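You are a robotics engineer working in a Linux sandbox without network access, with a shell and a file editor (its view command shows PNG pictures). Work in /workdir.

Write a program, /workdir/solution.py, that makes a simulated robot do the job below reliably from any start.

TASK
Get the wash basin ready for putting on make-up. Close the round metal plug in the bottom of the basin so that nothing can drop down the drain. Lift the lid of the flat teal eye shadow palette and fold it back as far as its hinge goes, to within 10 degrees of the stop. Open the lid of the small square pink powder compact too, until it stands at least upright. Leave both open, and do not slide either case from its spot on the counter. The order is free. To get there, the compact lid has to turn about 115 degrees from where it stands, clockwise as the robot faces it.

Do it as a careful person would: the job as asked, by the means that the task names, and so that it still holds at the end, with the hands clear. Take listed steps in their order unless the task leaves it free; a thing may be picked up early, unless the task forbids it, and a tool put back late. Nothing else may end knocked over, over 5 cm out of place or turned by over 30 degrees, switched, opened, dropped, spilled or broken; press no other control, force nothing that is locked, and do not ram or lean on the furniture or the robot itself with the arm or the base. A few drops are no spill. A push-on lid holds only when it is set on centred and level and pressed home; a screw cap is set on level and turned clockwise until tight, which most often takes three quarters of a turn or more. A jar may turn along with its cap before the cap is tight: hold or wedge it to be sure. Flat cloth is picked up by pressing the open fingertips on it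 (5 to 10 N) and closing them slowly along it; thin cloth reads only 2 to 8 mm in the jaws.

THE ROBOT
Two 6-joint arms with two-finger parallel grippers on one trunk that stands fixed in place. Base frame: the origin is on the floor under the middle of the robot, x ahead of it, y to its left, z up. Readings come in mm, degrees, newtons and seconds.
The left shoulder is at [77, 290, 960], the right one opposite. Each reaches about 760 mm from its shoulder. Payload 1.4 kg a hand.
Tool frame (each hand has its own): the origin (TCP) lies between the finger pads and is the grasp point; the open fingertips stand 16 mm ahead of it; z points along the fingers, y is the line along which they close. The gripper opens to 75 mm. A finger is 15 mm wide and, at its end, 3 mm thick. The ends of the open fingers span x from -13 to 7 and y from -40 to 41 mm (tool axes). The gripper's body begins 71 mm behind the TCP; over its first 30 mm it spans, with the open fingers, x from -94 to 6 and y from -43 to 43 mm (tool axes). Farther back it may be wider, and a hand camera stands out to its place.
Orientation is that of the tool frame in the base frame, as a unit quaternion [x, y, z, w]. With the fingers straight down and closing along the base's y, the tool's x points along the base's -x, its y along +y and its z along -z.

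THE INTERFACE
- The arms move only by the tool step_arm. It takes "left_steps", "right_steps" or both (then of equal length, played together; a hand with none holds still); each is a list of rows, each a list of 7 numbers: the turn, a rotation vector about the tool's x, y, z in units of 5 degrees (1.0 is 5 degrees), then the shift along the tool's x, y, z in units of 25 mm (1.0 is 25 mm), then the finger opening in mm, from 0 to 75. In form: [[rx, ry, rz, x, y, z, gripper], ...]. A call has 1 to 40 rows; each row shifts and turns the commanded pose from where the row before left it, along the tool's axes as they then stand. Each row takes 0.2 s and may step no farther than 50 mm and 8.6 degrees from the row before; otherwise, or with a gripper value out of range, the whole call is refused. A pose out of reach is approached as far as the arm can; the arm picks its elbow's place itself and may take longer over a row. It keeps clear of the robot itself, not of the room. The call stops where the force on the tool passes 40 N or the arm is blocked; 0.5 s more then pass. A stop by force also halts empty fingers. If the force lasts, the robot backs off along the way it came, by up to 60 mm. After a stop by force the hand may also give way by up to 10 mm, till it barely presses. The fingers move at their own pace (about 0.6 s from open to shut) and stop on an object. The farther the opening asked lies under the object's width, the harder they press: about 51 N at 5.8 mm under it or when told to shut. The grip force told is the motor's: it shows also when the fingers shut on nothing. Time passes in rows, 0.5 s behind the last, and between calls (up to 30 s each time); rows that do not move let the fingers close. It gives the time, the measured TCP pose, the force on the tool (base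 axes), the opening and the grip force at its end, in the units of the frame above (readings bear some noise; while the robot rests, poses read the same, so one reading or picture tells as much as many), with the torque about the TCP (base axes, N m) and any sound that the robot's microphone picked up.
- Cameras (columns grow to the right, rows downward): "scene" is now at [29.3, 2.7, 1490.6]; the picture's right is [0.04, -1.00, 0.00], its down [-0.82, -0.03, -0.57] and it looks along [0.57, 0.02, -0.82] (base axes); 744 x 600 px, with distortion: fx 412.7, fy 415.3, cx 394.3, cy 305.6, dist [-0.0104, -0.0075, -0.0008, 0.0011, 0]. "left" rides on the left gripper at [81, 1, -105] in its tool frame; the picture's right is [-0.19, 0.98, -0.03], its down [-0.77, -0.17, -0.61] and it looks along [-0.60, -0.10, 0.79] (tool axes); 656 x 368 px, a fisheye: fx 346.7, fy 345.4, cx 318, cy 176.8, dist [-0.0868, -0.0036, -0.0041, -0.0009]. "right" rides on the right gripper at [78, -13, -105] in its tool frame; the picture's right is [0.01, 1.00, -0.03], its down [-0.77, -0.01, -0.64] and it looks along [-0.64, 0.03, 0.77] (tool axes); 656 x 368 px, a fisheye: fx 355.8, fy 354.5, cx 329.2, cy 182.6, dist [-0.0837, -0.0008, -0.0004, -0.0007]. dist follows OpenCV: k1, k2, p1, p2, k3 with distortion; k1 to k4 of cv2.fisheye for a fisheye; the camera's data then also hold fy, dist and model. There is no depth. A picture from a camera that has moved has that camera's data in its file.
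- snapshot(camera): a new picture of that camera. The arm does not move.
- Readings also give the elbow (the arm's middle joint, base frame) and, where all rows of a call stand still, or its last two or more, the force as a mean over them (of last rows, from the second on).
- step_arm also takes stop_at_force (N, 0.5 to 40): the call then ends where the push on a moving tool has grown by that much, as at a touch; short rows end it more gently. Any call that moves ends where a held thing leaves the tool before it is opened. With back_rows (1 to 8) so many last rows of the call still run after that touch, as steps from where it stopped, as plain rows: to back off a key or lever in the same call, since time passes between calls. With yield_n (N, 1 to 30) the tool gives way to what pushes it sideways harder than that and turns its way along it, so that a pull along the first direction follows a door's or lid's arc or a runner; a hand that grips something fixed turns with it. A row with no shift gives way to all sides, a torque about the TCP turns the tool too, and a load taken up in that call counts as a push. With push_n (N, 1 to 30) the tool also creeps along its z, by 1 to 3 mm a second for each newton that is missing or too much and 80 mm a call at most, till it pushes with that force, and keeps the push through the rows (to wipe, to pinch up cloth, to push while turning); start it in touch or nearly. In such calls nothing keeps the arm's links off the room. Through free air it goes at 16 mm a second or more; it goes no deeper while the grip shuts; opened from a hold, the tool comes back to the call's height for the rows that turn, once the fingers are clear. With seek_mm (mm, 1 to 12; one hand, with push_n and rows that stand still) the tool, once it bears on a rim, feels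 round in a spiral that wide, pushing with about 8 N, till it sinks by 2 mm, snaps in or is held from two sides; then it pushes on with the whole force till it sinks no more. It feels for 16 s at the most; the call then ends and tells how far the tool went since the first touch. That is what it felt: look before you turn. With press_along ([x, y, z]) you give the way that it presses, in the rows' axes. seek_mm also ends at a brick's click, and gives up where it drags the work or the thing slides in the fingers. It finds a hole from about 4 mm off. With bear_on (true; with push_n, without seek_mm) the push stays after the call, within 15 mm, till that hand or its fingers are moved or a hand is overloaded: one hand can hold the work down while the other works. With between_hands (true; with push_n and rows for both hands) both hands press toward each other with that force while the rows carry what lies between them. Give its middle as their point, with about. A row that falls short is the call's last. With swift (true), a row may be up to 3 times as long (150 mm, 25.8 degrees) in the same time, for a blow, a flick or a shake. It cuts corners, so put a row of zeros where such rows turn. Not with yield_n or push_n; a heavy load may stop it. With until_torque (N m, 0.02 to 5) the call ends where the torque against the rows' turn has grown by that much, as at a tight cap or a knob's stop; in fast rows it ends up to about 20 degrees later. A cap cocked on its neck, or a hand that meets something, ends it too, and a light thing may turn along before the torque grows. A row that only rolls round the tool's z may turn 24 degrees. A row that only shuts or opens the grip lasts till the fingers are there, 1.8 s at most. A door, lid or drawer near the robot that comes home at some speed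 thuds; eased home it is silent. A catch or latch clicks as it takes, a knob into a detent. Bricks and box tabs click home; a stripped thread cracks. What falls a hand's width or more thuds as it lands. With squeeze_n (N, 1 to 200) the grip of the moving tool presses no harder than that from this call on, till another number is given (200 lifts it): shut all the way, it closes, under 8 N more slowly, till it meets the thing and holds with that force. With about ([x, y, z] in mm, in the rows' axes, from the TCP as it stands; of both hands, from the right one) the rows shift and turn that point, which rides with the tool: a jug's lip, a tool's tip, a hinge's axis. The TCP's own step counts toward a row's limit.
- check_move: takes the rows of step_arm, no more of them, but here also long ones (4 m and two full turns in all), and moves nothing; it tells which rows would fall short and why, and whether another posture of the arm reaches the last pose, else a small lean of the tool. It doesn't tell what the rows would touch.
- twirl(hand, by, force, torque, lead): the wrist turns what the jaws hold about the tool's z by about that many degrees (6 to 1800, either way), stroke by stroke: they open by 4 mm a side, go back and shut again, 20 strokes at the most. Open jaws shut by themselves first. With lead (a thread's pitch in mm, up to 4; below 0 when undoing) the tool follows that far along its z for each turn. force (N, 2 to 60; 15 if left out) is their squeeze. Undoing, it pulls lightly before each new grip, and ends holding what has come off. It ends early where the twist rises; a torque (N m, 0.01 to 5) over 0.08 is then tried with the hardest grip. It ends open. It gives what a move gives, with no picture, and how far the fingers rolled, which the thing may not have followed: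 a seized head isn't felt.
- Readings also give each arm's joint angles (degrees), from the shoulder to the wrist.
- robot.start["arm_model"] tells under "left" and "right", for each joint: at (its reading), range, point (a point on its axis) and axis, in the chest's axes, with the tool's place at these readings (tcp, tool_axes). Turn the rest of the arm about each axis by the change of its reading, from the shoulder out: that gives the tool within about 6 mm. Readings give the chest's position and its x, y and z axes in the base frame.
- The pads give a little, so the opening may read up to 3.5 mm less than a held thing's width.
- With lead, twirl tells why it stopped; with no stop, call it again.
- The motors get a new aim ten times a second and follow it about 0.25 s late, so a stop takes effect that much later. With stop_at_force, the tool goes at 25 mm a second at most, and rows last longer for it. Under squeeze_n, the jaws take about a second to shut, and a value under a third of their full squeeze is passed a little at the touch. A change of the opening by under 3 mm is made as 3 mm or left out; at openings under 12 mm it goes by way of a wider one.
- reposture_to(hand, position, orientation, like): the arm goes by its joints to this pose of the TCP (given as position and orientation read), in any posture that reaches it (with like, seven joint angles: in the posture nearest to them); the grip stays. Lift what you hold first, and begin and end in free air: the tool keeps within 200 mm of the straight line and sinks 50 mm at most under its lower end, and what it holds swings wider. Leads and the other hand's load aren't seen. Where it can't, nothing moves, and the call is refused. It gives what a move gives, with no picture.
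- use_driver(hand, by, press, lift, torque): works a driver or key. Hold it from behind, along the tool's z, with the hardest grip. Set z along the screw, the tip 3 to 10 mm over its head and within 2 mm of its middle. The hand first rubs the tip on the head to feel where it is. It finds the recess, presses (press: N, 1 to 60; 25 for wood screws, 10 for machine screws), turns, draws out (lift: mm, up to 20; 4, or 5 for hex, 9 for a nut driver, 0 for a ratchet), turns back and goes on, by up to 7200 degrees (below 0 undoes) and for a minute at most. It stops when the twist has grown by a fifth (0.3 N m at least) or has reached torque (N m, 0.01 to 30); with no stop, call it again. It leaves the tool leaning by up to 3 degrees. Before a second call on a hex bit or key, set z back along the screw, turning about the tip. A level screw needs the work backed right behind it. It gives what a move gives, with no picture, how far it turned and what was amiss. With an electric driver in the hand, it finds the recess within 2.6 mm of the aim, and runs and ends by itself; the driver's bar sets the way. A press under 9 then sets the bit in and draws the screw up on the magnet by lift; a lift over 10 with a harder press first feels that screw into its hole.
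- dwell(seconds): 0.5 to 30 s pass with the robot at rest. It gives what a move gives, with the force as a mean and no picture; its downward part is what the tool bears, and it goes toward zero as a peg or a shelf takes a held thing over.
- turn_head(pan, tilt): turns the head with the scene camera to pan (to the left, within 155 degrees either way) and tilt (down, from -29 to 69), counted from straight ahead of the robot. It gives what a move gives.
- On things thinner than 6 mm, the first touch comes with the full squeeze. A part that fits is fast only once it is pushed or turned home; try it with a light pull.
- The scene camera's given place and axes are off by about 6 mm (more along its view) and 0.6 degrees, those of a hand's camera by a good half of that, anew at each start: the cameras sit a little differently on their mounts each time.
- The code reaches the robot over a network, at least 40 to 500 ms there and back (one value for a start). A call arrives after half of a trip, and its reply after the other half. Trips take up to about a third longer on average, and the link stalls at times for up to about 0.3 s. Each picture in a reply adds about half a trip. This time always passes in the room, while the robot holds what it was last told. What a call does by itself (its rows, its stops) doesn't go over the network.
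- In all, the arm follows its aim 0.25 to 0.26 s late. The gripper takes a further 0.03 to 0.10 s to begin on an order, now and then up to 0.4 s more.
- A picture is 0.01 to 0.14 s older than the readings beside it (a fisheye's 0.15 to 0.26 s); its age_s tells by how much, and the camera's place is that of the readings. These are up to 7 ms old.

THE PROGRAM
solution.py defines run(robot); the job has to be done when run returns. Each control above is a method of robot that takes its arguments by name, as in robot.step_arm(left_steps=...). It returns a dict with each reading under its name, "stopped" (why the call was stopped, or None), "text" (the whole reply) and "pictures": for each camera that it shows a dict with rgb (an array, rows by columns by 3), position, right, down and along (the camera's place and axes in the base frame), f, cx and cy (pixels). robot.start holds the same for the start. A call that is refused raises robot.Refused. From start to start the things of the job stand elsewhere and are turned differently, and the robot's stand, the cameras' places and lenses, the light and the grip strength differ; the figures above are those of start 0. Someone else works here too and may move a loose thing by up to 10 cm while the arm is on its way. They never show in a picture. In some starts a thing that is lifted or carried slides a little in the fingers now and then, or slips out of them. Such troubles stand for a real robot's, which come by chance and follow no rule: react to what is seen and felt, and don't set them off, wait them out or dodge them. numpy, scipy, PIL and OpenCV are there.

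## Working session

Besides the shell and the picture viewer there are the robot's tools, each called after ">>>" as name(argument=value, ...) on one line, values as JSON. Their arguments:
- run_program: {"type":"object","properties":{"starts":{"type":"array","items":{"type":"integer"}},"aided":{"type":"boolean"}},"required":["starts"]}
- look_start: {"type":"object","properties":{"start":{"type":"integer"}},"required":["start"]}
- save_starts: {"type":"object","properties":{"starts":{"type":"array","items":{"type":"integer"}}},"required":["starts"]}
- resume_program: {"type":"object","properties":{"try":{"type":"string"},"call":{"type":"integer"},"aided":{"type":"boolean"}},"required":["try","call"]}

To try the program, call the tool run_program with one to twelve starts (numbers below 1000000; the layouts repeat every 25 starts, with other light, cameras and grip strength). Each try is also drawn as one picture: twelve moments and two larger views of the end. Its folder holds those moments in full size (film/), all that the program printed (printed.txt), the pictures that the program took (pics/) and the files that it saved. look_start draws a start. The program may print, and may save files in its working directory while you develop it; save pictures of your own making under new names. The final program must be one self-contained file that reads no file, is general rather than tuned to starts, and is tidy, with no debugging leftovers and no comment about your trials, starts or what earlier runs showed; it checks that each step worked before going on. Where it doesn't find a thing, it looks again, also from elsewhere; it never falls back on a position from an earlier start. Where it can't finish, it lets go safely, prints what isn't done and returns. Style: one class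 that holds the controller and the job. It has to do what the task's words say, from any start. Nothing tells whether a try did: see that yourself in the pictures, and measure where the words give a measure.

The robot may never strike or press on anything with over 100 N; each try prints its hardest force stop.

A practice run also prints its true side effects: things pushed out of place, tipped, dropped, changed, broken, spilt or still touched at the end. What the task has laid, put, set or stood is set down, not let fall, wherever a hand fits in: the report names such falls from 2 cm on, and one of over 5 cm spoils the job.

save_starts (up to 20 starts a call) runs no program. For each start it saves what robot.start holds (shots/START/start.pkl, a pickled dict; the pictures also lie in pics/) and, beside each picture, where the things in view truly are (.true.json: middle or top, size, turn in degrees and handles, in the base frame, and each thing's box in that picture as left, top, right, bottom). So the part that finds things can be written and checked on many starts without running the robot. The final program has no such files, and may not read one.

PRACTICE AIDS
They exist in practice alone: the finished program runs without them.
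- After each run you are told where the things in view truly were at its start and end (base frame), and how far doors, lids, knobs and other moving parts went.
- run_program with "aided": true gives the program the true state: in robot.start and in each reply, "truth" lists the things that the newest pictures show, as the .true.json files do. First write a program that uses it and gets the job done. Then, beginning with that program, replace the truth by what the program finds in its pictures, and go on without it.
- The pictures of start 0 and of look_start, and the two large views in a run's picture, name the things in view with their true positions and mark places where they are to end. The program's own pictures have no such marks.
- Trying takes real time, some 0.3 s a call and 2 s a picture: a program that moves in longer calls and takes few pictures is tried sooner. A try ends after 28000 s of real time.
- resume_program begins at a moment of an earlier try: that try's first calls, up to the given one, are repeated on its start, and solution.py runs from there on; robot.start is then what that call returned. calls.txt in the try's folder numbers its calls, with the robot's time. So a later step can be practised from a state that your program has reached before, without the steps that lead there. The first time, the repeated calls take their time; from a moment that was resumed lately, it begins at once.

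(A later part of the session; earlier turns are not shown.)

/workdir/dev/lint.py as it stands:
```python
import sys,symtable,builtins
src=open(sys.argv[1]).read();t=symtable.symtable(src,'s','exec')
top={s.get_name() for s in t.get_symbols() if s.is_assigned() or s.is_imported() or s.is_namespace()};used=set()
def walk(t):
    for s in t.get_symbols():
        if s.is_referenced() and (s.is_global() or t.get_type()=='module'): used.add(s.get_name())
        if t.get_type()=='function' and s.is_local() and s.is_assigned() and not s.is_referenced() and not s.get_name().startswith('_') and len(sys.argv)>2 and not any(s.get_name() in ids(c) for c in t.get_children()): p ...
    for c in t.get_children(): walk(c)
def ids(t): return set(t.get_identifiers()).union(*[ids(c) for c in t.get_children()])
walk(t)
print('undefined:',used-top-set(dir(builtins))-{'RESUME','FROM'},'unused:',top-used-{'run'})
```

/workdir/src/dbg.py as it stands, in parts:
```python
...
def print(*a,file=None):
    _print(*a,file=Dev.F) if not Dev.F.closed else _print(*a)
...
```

View /workdir/runs/139_start393/film.png

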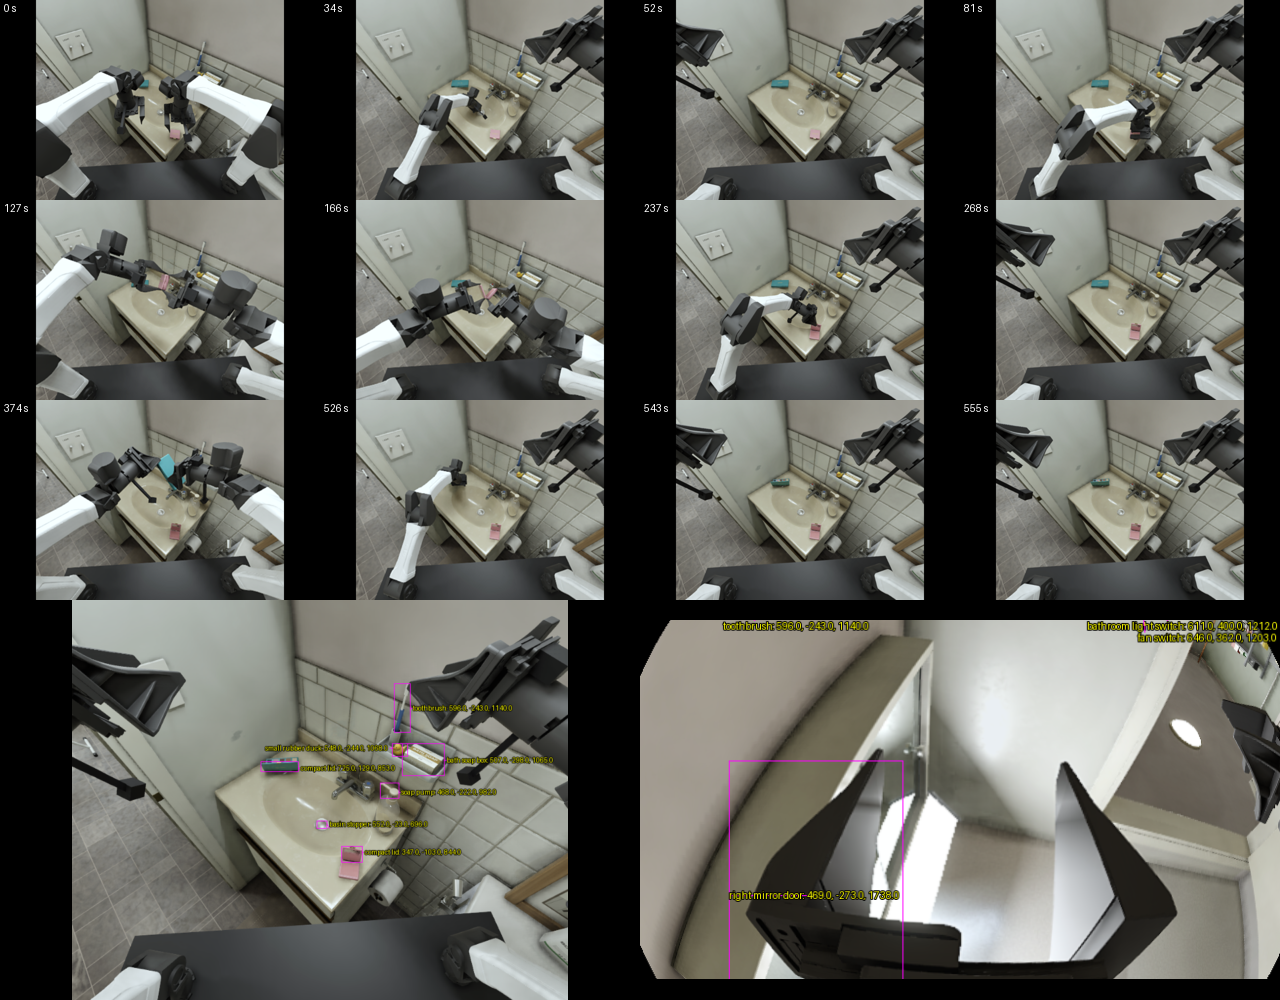

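```bash
cd /workdir; ls runs/139_start393/pics | grep scene.png; python - <<'E'
import cv2,glob,numpy as np
fs=sorted(glob.glob('runs/139_start393/pics/*_scene.png'))
sel=[f for f in fs if 150<int(f.split('/')[-1][:3])<300][-1:]+[f for f in fs if int(f.split('/')[-1][:3])>=350][:2]
print(sel)
ims=[cv2.resize(cv2.imread(f)[200:310,250:390],None,fx=4.68,fy=4.68,interpolation=cv2.INTER_CUBIC) for f in sel]
top=np.hstack(ims)
ls=sorted(glob.glob('runs/139_start393/pics/*_left.png'))[-3:]
bot=np.hstack([cv2.imread(f) for f in ls])
w=min(top.shape[1],bot.shape[1])
cv2.imwrite('/tmp/c393.png',np.vstack([top[:,:w],bot[:,:w]]))
E
cat src/c_robot.py
```

```text
000_scene.png
017_scene.png
018_scene.png
043_scene.png
046_scene.png
052_scene.png
166_scene.png
170_scene.png
173_scene.png
180_scene.png
354_scene.png
359_scene.png
362_scene.png
365_scene.png
['runs/139_start393/pics/180_scene.png', 'runs/139_start393/pics/354_scene.png', 'runs/139_start393/pics/359_scene.png']


class Basin:
    """The controller and the job."""

    def __init__(self, robot):
        self.robot = robot
        self.state = dict(robot.start)
        self.aim = {hand: self.tool(hand) for hand in HANDS}
        self.opening = {hand: 75.0 for hand in HANDS}
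        self.way = {hand: np.zeros(6) for hand in HANDS}  # the sense in which each joint has last turned
        self.mount = {}  # by hand: the camera's pose in the tool frame
        self.held = {}  # by hand: the case that it holds, in the tool frame
        self.exits = {}  # by hand: the way out for fingers that are at a case
        self.at_corner = None  # the tool's pose as it took the palette by a corner
        self.seen = self.first_view = self.untouched = self.room = None
        self.bottle_front = 20  # how far behind the plug the soap bottle may begin
        self.homes = {}  # by kind: the case before it was first touched
        self.lids = {}  # by kind: how far the case on the counter is open
        self.pointed = []  # the hands and their turns that have been tried on the plug
        self.slipped = []  # points of the palette's rim where a push has failed
        self.tries_left = 0
        self.chance = np.random.default_rng(0)

    # ---- readings

    def tool(self, hand):
        return pose(self.state[hand + "_position"], Rotation.from_quat(self.state[hand + "_orientation"]).as_matrix())

    def joints(self, hand):
        read = np.delete(self.state[hand + "_joint angles"], 2)
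        return read + np.clip(joints_for(hand, self.tool(hand)) - read, -0.3, 0.3) / 3

    def width(self, hand):
        return self.state[hand + "_gripper_width"]

    def lag(self, hand):
        """How far each joint stays behind its aim."""
        return joints_for(hand, self.aim[hand]) - self.joints(hand)

    def check_holds(self):
        lost = [self.held.pop(hand) for hand, held in list(self.held.items()) if self.width(hand) < 0.6 * held.width]
        if lost:
            raise RuntimeError(f"the {lost[0].kind} has slipped from a hand")

    def look(self, name):
        self.state.update(self.robot.snapshot(camera=name))
        shot = self.state["pictures"][name]
        u, _, v = np.linalg.svd(np.column_stack([shot["right"], shot["down"], shot["along"]]))
        camera = self.tool(name) @ self.mount[name] if name in self.mount else pose(shot["position"], u @ v)
        matrix = np.array([[shot["f"], 0, shot["cx"]], [0, shot["fy"], shot["cy"]], [0, 0, 1]])
        self.seen = SimpleNamespace(rgb=np.asarray(shot["rgb"], np.float32), camera=camera, matrix=matrix,
                                    dist=np.array(shot["dist"], float), fisheye=shot["model"] == "fisheye")
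        return self.seen

    # ---- motion

    def follow(self, paths, **options):
        """Plays a list of poses for each hand named. Returns why it stopped early, or None."""
        count = max(len(path) for path in paths.values())
        for first in range(0, count, 40):
            steps, aims = {}, {}
            for hand, path in paths.items():
                aims[hand], steps[hand + "_steps"] = self.aim[hand], []
                for index in range(first, min(count, first + 40)):
                    target = path[min(index, len(path) - 1)]
                    change = inverse(aims[hand]) @ target
                    row = np.r_[twist(change) / 5, change[:3, 3] / 25, self.opening[hand]]
                    steps[hand + "_steps"].append(row.tolist())
                    turned = joints_for(hand, target) - joints_for(hand, aims[hand])
                    aims[hand], self.way[hand] = target, np.clip(self.way[hand] + turned / JOINT_PLAY, -1, 1)
            self.state.update(self.robot.step_arm(**steps, **options))
            self.aim.update(aims)
            reason = self.state["stopped"] or ("out of reach" if "out of reach" in self.state["text"] else None)
            if reason:
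                self.aim.update({hand: self.tool(hand) for hand in paths})
            self.check_holds()
            if reason:
                return reason
        return None

    def line(self, hand, *targets, mm=25, degrees=6):
        """Poses on straight lines from the hand's aim through the targets."""
        start, path = self.aim[hand], []
        for target in targets:
            shift, spun = target[:3, 3] - start[:3, 3], twist(target @ inverse(start))
            count = int(max(np.linalg.norm(shift) / mm, np.linalg.norm(spun) / degrees)) + 1
            path += [nudge(np.r_[shift, spun] * step / count, start[:3, 3]) @ start for step in range(1, count + 1)]
            start = target
        return path

    def sweep(self, hand, *postures):
        """Poses that take the joints evenly from the hand's aim through the postures."""
        start, path = joints_for(hand, self.aim[hand]), []
        for posture in postures:
            count = int(np.abs(posture - start).max() / 5) + 1
            path += [chain(hand, q)[0] for q in np.linspace(start, posture, count + 1)[1:]]
            start = posture
        return self.line(hand, *path, mm=48, degrees=8.4)

    def move(self, hand, *targets, mm=25, degrees=6, **options):
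        return self.follow({hand: self.line(hand, *targets, mm=mm, degrees=degrees)}, **options)

    def glide(self, hand, *targets, mm=10):
        """Moves the fingertips on straight lines, with the tool tilted where the arm's reach calls for it."""
        self.move(hand, *[chain(hand, self.posture(hand, tool))[0] for tool in self.line(hand, *targets, mm=mm)])

    def bend_elbow(self, hand):
        """Bends a stretched arm by its joints; on a path of poses its elbow could give way to the wrong side."""
        posture = joints_for(hand, self.tool(hand)) + [0, -14, 24, -10, 0, 0]
        posture = np.clip(posture, *(JOINT_RANGE + [6, -6]).T)
        tool = chain(hand, posture)[0]
        place = dict(position=tool[:3, 3].tolist(), orientation=Rotation.from_matrix(tool[:3, :3]).as_quat().tolist())
        with suppress(self.robot.Refused):
            self.state.update(self.robot.reposture_to(hand=hand, like=np.insert(posture, 2, 0).tolist(), **place))
            self.aim[hand] = tool

    def grip(self, hand, opening, **options):
        self.opening[hand] = float(opening)
        self.follow({hand: [self.aim[hand]] * 2}, **options)
        return self.width(hand)

    def open_wide(self, hand):
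        """Shuts and opens the empty jaws until they go to their very end, which they don't do every time."""
        for _ in range(7):
            if self.width(hand) > 74.85:
                return
            self.grip(hand, 0)
            self.grip(hand, 75)

    @staticmethod
    def loaded(hand, tool, force):
        """The aim at which the soft arm, staying in this pose, exerts a force with its fingertips."""
        q = joints_for(hand, tool)
        return chain(hand, q + np.degrees(force @ jacobian(hand, q, TIP)[:3] / JOINT_STIFFNESS))[0]

    def press_on(self, hand, force):
        """Pushes with the fingertips for a moment. A hand that holds the work pushes back."""
        shares = np.r_[np.linspace(0, 1, 9), 1, 1, np.linspace(1, 0.15, 6)]
        forces = {hand: force, **{holder: -force for holder in self.held}}
        self.follow({side: [self.loaded(side, self.aim[side], share * forces[side]) for share in shares]
                     for side in forces})

    def settle(self, hand, target, point=TIP, tries=4, within=1.5, mm=8, **guard):
        """Brings a tool point to its place in the target pose, leaving the last millimetres to the light joints."""
        goal, wanted = apply(target, point), self.posture(hand, target, point)
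        for _ in range(tries):
            q, here = self.joints(hand), apply(self.tool(hand), point)
            change = wanted - q
            miss = np.linalg.norm(goal - here)
            coarse = miss > 9 or abs(change[1:4].sum()) > 3.5 or np.abs(change[[0, 4, 5]]).max() > 4
            change *= np.abs(change) > ([0.35, 0.5, 0, 0, 0, 0.4] if coarse else [0.5, 90, 90, 90, 0, 0.6])
            rest = goal - here - apply(chain(hand, q + change)[0], point) + apply(chain(hand, q)[0], point)
            light = np.radians(jacobian(hand, q + change, point)[:3]) * [0, 0, 1, 1, 1, 0]
            change += light.T @ np.linalg.solve(light @ light.T + 0.3 * np.eye(3),
                                                rest - 0.3 * (not coarse) * (goal - here))
            lead = self.lag(hand) + JOINT_PLAY * (np.sign(change) - self.way[hand]) * (np.abs(change) > 0.5)
            lead = np.clip(lead, -MOST_LEAD, MOST_LEAD)
            count = int(max(miss / mm, np.abs(change).max() / 4)) + 1
            postures = [q + lead + change * min(1, step / count) for step in range(1, count + 2)]
            eased = postures[-1] - JOINT_PLAY * np.eye(6)[1] * (np.sign(change[1]) or self.way[hand][1])
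            path = [chain(hand, posture)[0] for posture in postures + [eased, eased]]
            if (self.move(hand, *path, mm=45, **guard) and not guard) or "leant" in self.state["text"]:
                raise RuntimeError(f"the {hand} arm is in something's way")
            if np.linalg.norm(apply(self.tool(hand), point) - goal) < within:
                return

    # ---- planning

    @staticmethod
    def spheres(hand, posture):
        """Centres and radii of spheres that cover the arm down to the gripper's body."""
        tool, points, directions = chain(hand, posture)
        motor = apply(pose(points[4], axes(-MIRROR[hand] * directions[4], directions[3])),
                      list(product((-17, 17), (-17, 17), [81])))
        centres = np.vstack([apply(tool, HAND_SPHERES[:, :3]), motor, np.linspace(points[2], points[3], 5)])
        return centres, np.r_[HAND_SPHERES[:, 3], [16] * 4, 50, [42] * 4]

    def room_gap(self, points):
        """Distance of points from the robot's table, the walls and the fittings behind the bowl."""
        p = apply(inverse(self.room), points)
        taps = from_box(p, [60, -115, 0], [220, 60, 95])
        shelf = from_box(p, [135, -270, 215], [220, -85, 440])
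        bottle = from_box(p, [self.bottle_front, -250, 0], [220, -155, 185])
        switches = from_box(p, [-290, 315, 360], [-190, 340, 440])
        door_frame = from_box(p, [-400, 331, -800], [-315, 340, 1200])
        table = from_box(points, [-200, -520, 880], [200, 520, 922])
        wall = 340 - p[:, 1] + np.maximum(0, -450 - p[:, 0])
        return np.min([wall, 205 - p[:, 0], taps, shelf, bottle, switches, door_frame, table], axis=0)

    def clearance(self, hand, posture, misread=ORIGIN):
        """The arm's distance from the room; the counter, whose height is seen best, counts as 15 mm lower."""
        centres, radii = self.spheres(hand, posture)
        centres = centres - misread
        p = apply(inverse(self.room), centres)
        p[:, 2] += bowl_depth(p[:, :2])
        counter = from_box(p, [-240, -285, -800], [220, 340, 0])
        return (np.minimum(self.room_gap(centres), 15 + np.where(counter > 0, counter, p[:, 2])) - radii).min()

    @staticmethod
    def slack(posture):
        """Degrees left to the nearest joint limit, or millimetres to the stretched arm."""
        bend = posture[2] - STRAIGHT_ELBOW
        return min((posture - JOINT_RANGE[:, 0]).min(), (JOINT_RANGE[:, 1] - posture).min(), bend * abs(bend) / 51)

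    def posture(self, hand, target, point=TIP):
        """The joints for a pose. Where it is just out of reach, the tool tilts about a point."""
        def tilted(x):
            return joints_for(hand, target @ nudge(np.r_[ORIGIN, x * [0.25, 1, 0.25]], point))

        x = least_squares(lambda x: np.r_[x / 5, max(0, 5 - self.slack(tilted(x)))], ORIGIN).x
        if self.slack(tilted(x)) < 1 or np.linalg.norm(x) > 30:
            raise RuntimeError("a pose is out of reach")
        return tilted(x)

    def aside(self, hand, target):
        """A pose in free air, shifted as far as it takes to keep the arm clear of the room."""
        def crowding(shift):
            return np.r_[shift / 8, max(0, 25 - self.clearance(hand, joints_for(hand, pose(shift) @ target)))]

        return pose(least_squares(crowding, ORIGIN).x) @ target

    def viewpoints(self, hand, target, distance=230):
        """Postures from which the hand's camera sees a point, the best first."""
        found = []
        choices = product(range(0, 360, 20), (40, 50, 60, 70), (-60, -30, 0, 30, 60), (0, 60))
        for azimuth, elevation, roll, more in choices:
            sight = spin(2, np.radians(azimuth)) @ spin(1, np.radians(elevation)) @ X
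            rotation = axes(sight, -Z) @ spin(2, np.radians(roll)) @ spin(1, np.radians(45))
            posture = joints_for(hand, pose(target - (distance + more) * sight - rotation @ EYE, rotation))
            if self.slack(posture) > 6 and (gap := self.clearance(hand, posture)) > 35:
                found.append((0.15 * (abs(roll) + more) + 0.05 * abs(posture[5]) - elevation - min(gap, 60), posture))
        return [posture for _, posture in sorted(found, key=lambda item: item[0])]

    def tip_spheres(self, hand, posture):
        """Centres and radii of spheres that cover the fingers and what they hold."""
        balls = np.vstack([FINGER_SPHERES] + ([case_spheres(self.held[hand])] if hand in self.held else []))
        return apply(chain(hand, posture)[0], balls[:, :3]), balls[:, 3]

    def route(self, hand, goal):
        """Postures that lead to a goal, by a detour where the room or the other arm is in the way."""
        def parts(side, posture):
            return [np.concatenate(both) for both in zip(self.spheres(side, posture), self.tip_spheres(side, posture))]

        def margins(posture):
            centres, radii = self.tip_spheres(hand, posture)
            free = (np.minimum(self.room_gap(centres), centres[:, 2] - self.room[2, 3] - 70) - radii).min()
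            upright = (chain(hand, posture)[0] @ held.frame)[2, 2] if held and held.grip.part == "faces" else 1
            apart = sphere_gap(parts(hand, posture), other)
            return self.clearance(hand, posture), free, apart, 40 + 50 * upright, outreach(hand, posture) - 40

        def risk(stations):
            gaps = np.array([margins(q) for a, b in zip(stations, stations[1:]) for q in np.linspace(a, b, 10)])
            strides = np.repeat(np.abs(np.diff(stations, axis=0)).max(1), 10) / 9
            gone = np.cumsum(strides * (np.arange(len(gaps)) % 10 > 0))[:, None]
            wanted = np.minimum(np.minimum(gaps[0] + 0.5 * gone, gaps[-1] + 0.5 * (gone[-1] - gone)), 40)
            return (wanted - gaps).max()

        held, other = self.held.get(hand), parts(OTHER[hand], self.joints(OTHER[hand]))
        best, least = np.linspace(self.joints(hand), goal, 4), np.inf
        for attempt in range(250):
            trial = best.copy()
            if attempt:
                size, scatter = self.chance.uniform(), self.chance.normal(0, 14, (2, 6))
                trial[1:3] += size * (scatter + self.chance.uniform(0, 0.4) * (PARKED - best[1:3]))
                trial[1:3] = np.clip(trial[1:3], JOINT_RANGE[:, 0] + [14, 14, 25, 14, 14, 14], JOINT_RANGE[:, 1] - 14)
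            cost = risk(trial)
            if cost < least - 1:
                best, least = trial, cost
            if least < 4:
                break
        return best[1:]

    def travel(self, hand, goal):
        for _ in range(3):
            if self.joints(hand)[2] < STRAIGHT_ELBOW + 5:
                self.bend_elbow(hand)
            if np.abs(goal - self.joints(hand)).max() < 2:
                return
            reason = self.follow({hand: self.sweep(hand, *self.route(hand, goal))})
            if reason and "force" in reason:
                break
            if not reason:
                # In free air a large lag can only mean that the aim on record has drifted from the robot's own.
                lead = np.clip(self.lag(hand), -MOST_LEAD / 2, MOST_LEAD / 2)
                self.aim[hand] = chain(hand, self.joints(hand) + lead)[0]
                return
        raise RuntimeError(f"the {hand} arm was stopped on its way")
```

View /tmp/c393.png

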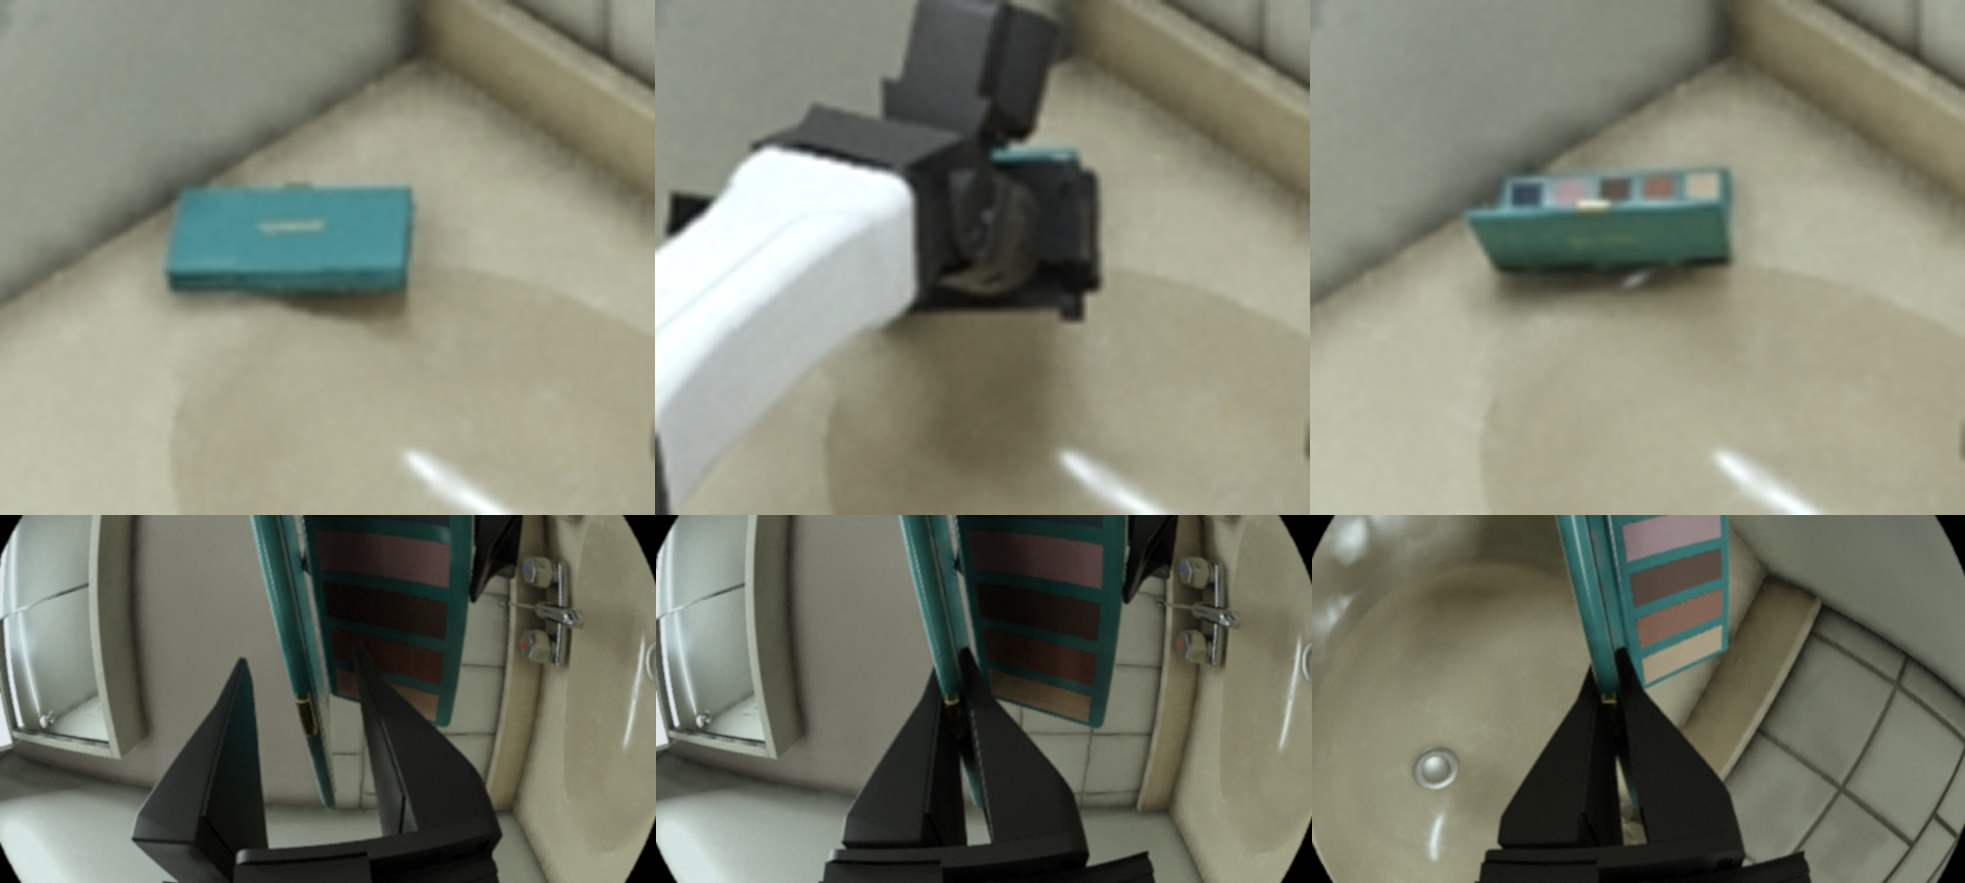

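```bash
cd /workdir; md5sum solution.py keep/solution_run138.py; cat src/f_plug.py; head -52 runs/139_start393/calls.txt | tr '\n' ';'; echo; ls runs/139_start393/pics/*.png | xargs -n1 basename | tr '\n' ' '
cat > solution.py <<'E'
def run(robot):
    print(robot.start["stopped"])
    print(robot.start["text"][:700])
E
```

```text
af612c4f17b1ba746cef67aa263c511f  solution.py
af612c4f17b1ba746cef67aa263c511f  keep/solution_run138.py

    # ---- the plug

    def pointing_worth(self, hand, rotation, point, floor=-np.inf):
        """How well a turn of the tool suits pressing down on the plug, which this arm reads at the point given."""
        lean, slant = np.degrees(np.arccos([-rotation[2, 2], rotation[2] @ unit(EYE - TIP)]))
        score = -0.4 * lean - 0.6 * slant
        if score + 95 < floor:
            return -np.inf
        shifts = (ORIGIN, 40 * Z, 20 * Z - 70 * rotation[:, 2])
        postures = [joints_for(hand, pose(point - rotation @ TIP + shift, rotation)) for shift in shifts]
        slack = min(self.slack(q) for q in postures)
        if slack < 3:
            return -np.inf
        gap = min(self.clearance(hand, q, point + PLUG_DEPTH * Z - self.room[:3, 3]) for q in postures)
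        score -= 30 * sum(side == hand and np.linalg.norm(twist(rotation @ used.T)) < 40 for side, used in self.pointed)
        return score + 1.5 * min(slack, 35) + min(gap, 40) + 2 * min(0, gap - 30) + 5 * min(0, gap - 15)

    def pointing(self, points):
        """The hand and the turn of its tool that suit pressing down best; each arm reads the point differently."""
        best = (-np.inf, None, None)
        for lean, hand, azimuth, roll in product(range(15, 61, 5), HANDS, range(-90, 91, 15), range(-180, 180, 10)):
            rotation = spin(2, np.radians(azimuth)) @ spin(1, np.radians(180 - lean)) @ spin(2, np.radians(roll))
            worth = self.pointing_worth(hand, rotation, points[hand], best[0])
            best = max(best, (worth, hand, rotation), key=lambda item: item[0])
        if best[1] is None:
            raise RuntimeError("the plug is out of reach")
        return best[1:]

    def sight_plug(self, hand, rotation, centre):
        """Brings the shut fingers over the plug and returns its middle; its seeming size tells how far off it is."""
        self.travel(OTHER[hand], PARKED)
        self.opening[hand] = 0.0
        for height, back in ((50, 90), (20, 70)):
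            self.travel(hand, self.posture(hand, pose(centre + height * Z, rotation) @ pose(-back * Z - TIP)))
            view = self.look(hand)
            plug = fit_plug(view, spot_plug(view, centre, 70)[0])
            if plug.clearness < 0.55:  # glare washes out the plug's colour, but not its rings
                plug = fit_plug(view, centre)
            if plug.clearness < 0.55:
                self.pointed.append((hand, rotation))
                raise RuntimeError(f"the {hand} camera doesn't make out the plug")
            eye = view.camera[:3, 3]
            centre = eye + (plug.centre - eye) / plug.scale ** 0.4
        return centre

    def face_plug(self, centres):
        """Sights the plug, noting where the arm reads it. Returns the hand and its pose for pressing."""
        def worth(tilt):
            return self.pointing_worth(hand, tilt @ rotation, centres[hand]) - 2 * np.linalg.norm(twist(tilt))

        tilts = Rotation.from_rotvec(list(product(range(-8, 9, 2), repeat=3)), degrees=True).as_matrix()
        for _ in range(4):
            hand, rotation = self.pointing(centres)
            centres[hand] = self.sight_plug(hand, rotation, centres[hand])
            best = max(tilts, key=worth)
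            if worth(best) > -np.inf:
                self.pointed.append((hand, rotation))
                return hand, pose(centres[hand], best @ rotation) @ pose(-TIP)
        raise RuntimeError("the plug is out of reach")

    def press_down(self, hand, target, force):
        """Lowers the fingertips over a pose until they touch, presses and lifts them."""
        self.settle(hand, pose(40 * Z) @ target, tries=3)
        for height in range(24, -41, -8):
            self.settle(hand, pose(height * Z) @ target, tries=1, mm=4)
            if apply(self.tool(hand), TIP)[2] > apply(target, TIP)[2] + height + 11:
                break
        self.move(hand, *[self.loaded(hand, self.tool(hand), -force * Z)] * 2, mm=5)
        self.move(hand, self.tool(hand), pose(45 * Z) @ self.tool(hand), mm=12)

    def close_plug(self):
        """Presses on the plug with shut fingertips until the head's camera sees that it has gone all the way down."""
        centre = self.room[:3, 3] - PLUG_DEPTH * Z
        centres = dict.fromkeys(HANDS, centre)
        for force, enough in ((7, PLUG_TRAVEL), (12, PLUG_TRAVEL - 1), (18, PLUG_TRAVEL - 1.5)):
            hand, target = self.face_plug(centres)
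            self.press_down(hand, target, force)
            self.move(hand, self.aside(hand, self.aim[hand] @ pose(-80 * Z)))
            self.travel(hand, PARKED)
            if cap_drop(self.first_view, self.look("scene"), centre + PLUG_TRAVEL * Z) >= enough:
                return
        raise RuntimeError("the plug doesn't go all the way down")
1 2.6 s step_arm;2 2.8 s snapshot;3 3.0 s snapshot;4 4.3 s step_arm;5 4.5 s snapshot;6 4.7 s snapshot;7 6.0 s step_arm;8 6.2 s snapshot;9 6.4 s snapshot;10 7.9 s step_arm;11 8.1 s snapshot;12 8.3 s snapshot;13 9.6 s step_arm;14 9.8 s snapshot;15 10.0 s snapshot;16 10.5 s snapshot;17 11.1 s snapshot;18 12.9 s step_arm;19 13.9 s step_arm;20 20.4 s step_arm;21 20.6 s snapshot;22 23.4 s step_arm;23 23.6 s snapshot;24 28.6 s step_arm;25 30.0 s step_arm;26 31.5 s step_arm;27 33.7 s step_arm;28 35.6 s step_arm;29 37.6 s step_arm;30 39.6 s step_arm;31 41.6 s step_arm;32 43.9 s step_arm;33 46.4 s step_arm;34 47.8 s step_arm;35 52.1 s step_arm;36 52.2 s snapshot;37 53.9 s step_arm;38 54.9 s step_arm;39 55.1 s snapshot;40 61.8 s step_arm;41 61.9 s snapshot;42 68.2 s step_arm;43 68.3 s snapshot;44 72.7 s step_arm;45 72.9 s snapshot;46 74.8 s step_arm;47 74.9 s snapshot;48 76.7 s step_arm;49 76.8 s snapshot;50 79.2 s step_arm;51 80.7 s step_arm;52 80.8 s snapshot;
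000_left.png 000_right.png 000_scene.png 002_left.png 003_right.png 005_left.png 006_right.png 009_left.png 010_right.png 012_left.png 013_right.png 015_left.png 016_right.png 017_scene.png 018_scene.png 023_left.png 025_left.png 043_scene.png 046_scene.png 049_right.png 052_scene.png 054_left.png 057_left.png 059_left.png 063_left.png 065_left.png 069_left.png 074_left.png 077_left.png 079_right.png 083_right.png 085_right.png 087_right.png 090_right.png 093_right.png 097_right.png 100_right.png 104_right.png 106_left.png 109_left.png 111_left.png 114_left.png 118_left.png 121_left.png 128_right.png 132_right.png 134_left.png 137_left.png 139_left.png 141_left.png 146_left.png 149_left.png 152_left.png 160_left.png 166_scene.png 170_scene.png 173_scene.png 175_left.png 178_left.png 180_scene.png 182_left.png 184_left.png 186_left.png 191_left.png 193_left.png 197_left.png 202_left.png 206_left.png 219_right.png 222_right.png 225_right.png 229_right.png 233_right.png 235_right.png 239_right.png 241_right.png 245_right.png 250_right.png 252_right.png 256_right.png 259_right.png 262_right.png 266_right.png 268_left.png 270_left.png 272_left.png 276_left.png 278_left.png 283_left.png 287_left.png 291_left.png 295_left.png 299_left.png 304_left.png 306_left.png 309_left.png 312_left.png 319_right.png 322_right.png 324_left.png 327_left.png 329_left.png 331_left.png 334_left.png 336_left.png 340_left.png 343_left.png 350_left.png 354_scene.png 359_scene.png 362_scene.png 365_scene.png 
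```

>>> resume_program(try="139_start393", call=39)

```text
start 393: the program ran to its end; ended at 55 s after 0 calls; force stops 0; side effects: none; picture: runs/140_start393/film.png
truly, at the start (base frame, mm): basin stopper middle [552.0, -23.0, 710.0], slid to 14.0 (shut 0.0, open 14.0); compact lid middle [758.0, 135.0, 825.0], turned to -0.0 degrees (shut 0.0, open 115.0); compact lid middle [314.0, -96.0, 822.0], turned to -0.0 degrees (shut 0.0, open 115.0); powder compact middle [315.0, -96.0, 813.0], turned -102.0 degrees; soap pump middle [468.0, -222.0, 982.0], slid to -0.0 (shut 0.0, open 12.0); soap bottle middle [462.0, -226.0, 885.0], turned -173.0 degrees; bath soap box middle [507.0, -298.0, 1065.0], turned -137.0 degrees; small rubber duck middle [548.0, -244.0, 1068.0], turned -167.0 degrees; tip-out tray middle [444.0, 152.0, 674.0], turned to -0.0 degrees (shut 0.0, open 40.0); cold basin tap middle [595.0, -192.0, 856.0], turned to 0.0 degrees (shut 0.0, open 120.0); toothbrush middle [596.0, -243.0, 1140.0], turned -47.0 degrees
truly, at the end (base frame, mm): basin stopper middle [552.0, -23.0, 696.0], slid to -0.0 (shut 0.0, open 14.0); compact lid middle [758.0, 135.0, 825.0], turned to -0.0 degrees (shut 0.0, open 115.0); compact lid middle [314.0, -96.0, 822.0], turned to -0.0 degrees (shut 0.0, open 115.0); toothbrush middle [596.0, -243.0, 1140.0], turned -47.0 degrees; bath soap box middle [507.0, -298.0, 1065.0], turned -137.0 degrees; small rubber duck middle [548.0, -244.0, 1068.0], turned -167.0 degrees; bathroom light switch middle [611.0, 400.0, 1212.0], turned to 50.0 degrees (shut 0.0, open 50.0); soap pump middle [468.0, -222.0, 982.0], slid to -0.0 (shut 0.0, open 12.0); fan switch middle [646.0, 362.0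, 1203.0], turned to -0.0 degrees (shut 0.0, open 50.0); right mirror door middle [469.0, -273.0, 1738.0], slid to 0.0 (shut 0.0, open 225.0)
truly, parts that move: basin stopper slides from 0 (shut) to 14 (open) mm: 14 at the start, -0 to 14 on the way, -0 at the end; compact lid turns from 0 (shut) to 115 (open) degrees: -0 at the start, -0 to -0 on the way, -0 at the end; compact lid turns from 0 (shut) to 115 (open) degrees: -0 at the start, -0 to -0 on the way, -0 at the end; soap pump slides from 0 (shut) to 12 (open) mm: -0 at the start, -0 to -0 on the way, -0 at the end; tip-out tray turns from 0 (shut) to 40 (open) degrees: -0 at the start, -0 to -0 on the way, -0 at the end; cold basin tap turns from 0 (shut) to 120 (open) degrees: 0 at the start, 0 to 0 on the way, 0 at the end; bathroom light switch turns from 0 (shut) to 50 (open) degrees: 50 at the start, 50 to 50 on the way, 50 at the end; fan switch turns from 0 (shut) to 50 (open) degrees: -0 at the start, -0 to -0 on the way, -0 at the end
None
taken
```

>>> resume_program(try="139_start393", call=311)

```text
start 393: the program ran to its end; ended at 526 s after 0 calls; force stops 1, the hardest at 40 N; side effects: palette was pushed out of place; palette/lid is still touched; picture: runs/141_start393/film.png
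truly, at the start (base frame, mm): basin stopper middle [552.0, -23.0, 710.0], slid to 14.0 (shut 0.0, open 14.0); compact lid middle [758.0, 135.0, 825.0], turned to -0.0 degrees (shut 0.0, open 115.0); compact lid middle [314.0, -96.0, 822.0], turned to -0.0 degrees (shut 0.0, open 115.0); powder compact middle [315.0, -96.0, 813.0], turned -102.0 degrees; soap pump middle [468.0, -222.0, 982.0], slid to -0.0 (shut 0.0, open 12.0); soap bottle middle [462.0, -226.0, 885.0], turned -173.0 degrees; bath soap box middle [507.0, -298.0, 1065.0], turned -137.0 degrees; small rubber duck middle [548.0, -244.0, 1068.0], turned -167.0 degrees; tip-out tray middle [444.0, 152.0, 674.0], turned to -0.0 degrees (shut 0.0, open 40.0); cold basin tap middle [595.0, -192.0, 856.0], turned to 0.0 degrees (shut 0.0, open 120.0); toothbrush middle [596.0, -243.0, 1140.0], turned -47.0 degrees
truly, at the end (base frame, mm): basin stopper middle [552.0, -23.0, 696.0], slid to -0.0 (shut 0.0, open 14.0); compact lid middle [689.0, 152.0, 888.0], turned to 115.0 degrees (shut 0.0, open 115.0); compact lid middle [347.0, -103.0, 844.0], turned to 105.9 degrees (shut 0.0, open 115.0); eye shadow palette middle [751.0, 150.0, 861.0], turned 89.0 degrees; hot basin tap middle [676.0, -117.0, 856.0], turned to 0.0 degrees (shut 0.0, open 120.0); drain lift rod middle [647.0, -167.0, 899.0], slid to 20.0 (shut 0.0, open 20.0); toothbrush middle [596.0, -243.0, 1140.0], turned -47.0 degrees; tip-out tray middle [444.0, 152.0, 674.0], turned to -0.0 degrees (shut 0.0, open 40.0); bath soap box middle [507.0, -298.0, 1065.0], turned -137.0 degrees; small rubber duck middle [548.0, -244.0, 1068.0], turned -167.0 degrees; cold basin tap middle [595.0, -192.0, 856.0], turned to 0.0 degrees (shut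 0.0, open 120.0); fan switch middle [646.0, 362.0, 1203.0], turned to -0.0 degrees (shut 0.0, open 50.0); soap pump middle [468.0, -222.0, 982.0], slid to -0.0 (shut 0.0, open 12.0); bathroom light switch middle [611.0, 400.0, 1212.0], turned to 50.0 degrees (shut 0.0, open 50.0); right mirror door middle [469.0, -273.0, 1738.0], slid to 0.0 (shut 0.0, open 225.0); soap bottle middle [462.0, -226.0, 885.0], turned -173.0 degrees
truly, parts that move: basin stopper slides from 0 (shut) to 14 (open) mm: 14 at the start, -0 to 14 on the way, -0 at the end; compact lid turns from 0 (shut) to 115 (open) degrees: -0 at the start, -0 to -0 on the way, -0 at the end; compact lid turns from 0 (shut) to 115 (open) degrees: -0 at the start, -0 to -0 on the way, -0 at the end; soap pump slides from 0 (shut) to 12 (open) mm: -0 at the start, -0 to -0 on the way, -0 at the end; tip-out tray turns from 0 (shut) to 40 (open) degrees: -0 at the start, -0 to -0 on the way, -0 at the end; cold basin tap turns from 0 (shut) to 120 (open) degrees: 0 at the start, 0 to 0 on the way, 0 at the end; bathroom light switch turns from 0 (shut) to 50 (open) degrees: 50 at the start, 50 to 50 on the way, 50 at the end; fan switch turns from 0 (shut) to 50 (open) degrees: -0 at the start, -0 to -0 on the way, -0 at the end
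None
taken
```

```bash
cd /workdir; cp keep/solution_run138.py solution.py; md5sum solution.py runs/138_start381/solution.py runs/139_start404/solution.py; python dev/lint.py solution.py; python -c "import solution; print(solution.run)"; grep -n -i -E "truth|open\(|imwrite|pickle|debug|trial|earlier|todo|^class |^import|^from" solution.py; sed -n 1,30p solution.py; for d in runs/139_start*; do echo "$d: $(cat $d/printed.txt | tr '\n' '|')"; done
```

```text
af612c4f17b1ba746cef67aa263c511f  solution.py
af612c4f17b1ba746cef67aa263c511f  runs/138_start381/solution.py
af612c4f17b1ba746cef67aa263c511f  runs/139_start404/solution.py
undefined: set() unused: set()
<function run at 0x7f8ce33ee3e0>
6:from contextlib import suppress
7:from functools import cache
8:from itertools import accumulate, product
9:from types import SimpleNamespace
11:import cv2
12:import numpy as np
13:from scipy.optimize import least_squares
14:from scipy.spatial.transform import Rotation
301:    def score(trial):
303:        frames = to_gaze @ trial.frame, to_gaze @ trial.frame @ lid_swing(trial, trial.lid)
741:class Basin:
1000:            trial = best.copy()
1003:                trial[1:3] += size * (scatter + self.chance.uniform(0, 0.4) * (PARKED - best[1:3]))
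1004:                trial[1:3] = np.clip(trial[1:3], JOINT_RANGE[:, 0] + [14, 14, 25, 14, 14, 14], JOINT_RANGE[:, 1] - 14)
1005:            cost = risk(trial)
1007:                best, least = trial, cost
"""Closes the basin's plug and opens the eye shadow palette and the powder compact.

Lengths are in mm, angles in degrees, poses are 4 x 4 matrices. A case's frame lies in the middle
of its underside: x along the hinge, y toward the tab, z up.
"""
from contextlib import suppress
from functools import cache
from itertools import accumulate, product
from types import SimpleNamespace

import cv2
import numpy as np
from scipy.optimize import least_squares
from scipy.spatial.transform import Rotation

X, Y, Z = np.eye(3)
ORIGIN = np.zeros(3)

# The robot.
HANDS = ("left", "right")
OTHER = {"left": "right", "right": "left"}
MIRROR = {"left": -1, "right": 1}
JOINT_RANGE = np.array([[-148, 173], [-88, 118], [2, 175], [-88, 88], [2, 178], [-118, 118]], float)
STRAIGHT_ELBOW = 13.8
JOINT_PLAY = np.array([0.17, 0.75, 0.18, 0.1, 0.06, 0.15])  # half the dead band that friction makes
JOINT_STIFFNESS = np.array([80, 80, 80, 10, 10, 10]) * 1000.0  # N mm per radian
MOST_LEAD = np.array([1.8, 2.6, 3, 2.8, 2, 2])
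PARKED = np.array([12, -32, 97, 10, 70, 0.0])
TIP, EYE = np.array([0, 0, 16.0]), np.array([85, 0, -108.0])
# Spheres (x, y, z, radius) round the gripper's body, the wrist and the camera, in the tool frame.
runs/139_start393: Trying again: opening the palette, as it stands off its spot.|Trying again: opening the palette, as it stands off its spot.|Not done: opening the palette, as it stands off its spot.|
runs/139_start394: 
runs/139_start395: 
runs/139_start396: Trying again, as the compact has slipped from a hand.|Trying again, as the compact has slipped from a hand.|
runs/139_start397: 
runs/139_start398: Not done: opening the palette, as the wide open jaws don't go over the palette.|
runs/139_start399: 
runs/139_start400: 
runs/139_start401: 
runs/139_start402: 
runs/139_start403: 
runs/139_start404: 
```

View /workdir/runs/139_start398/film.png

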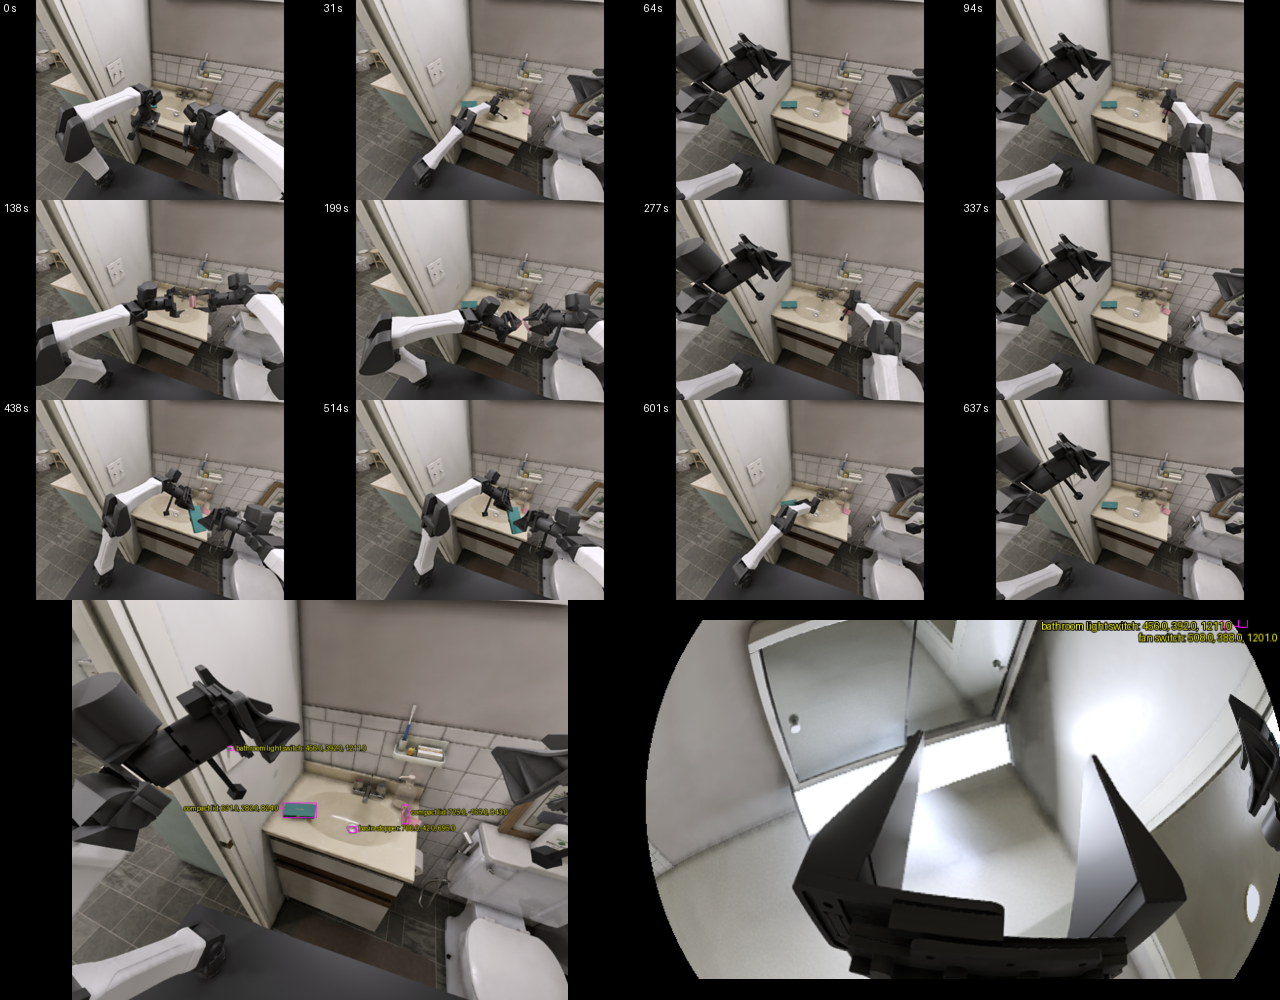

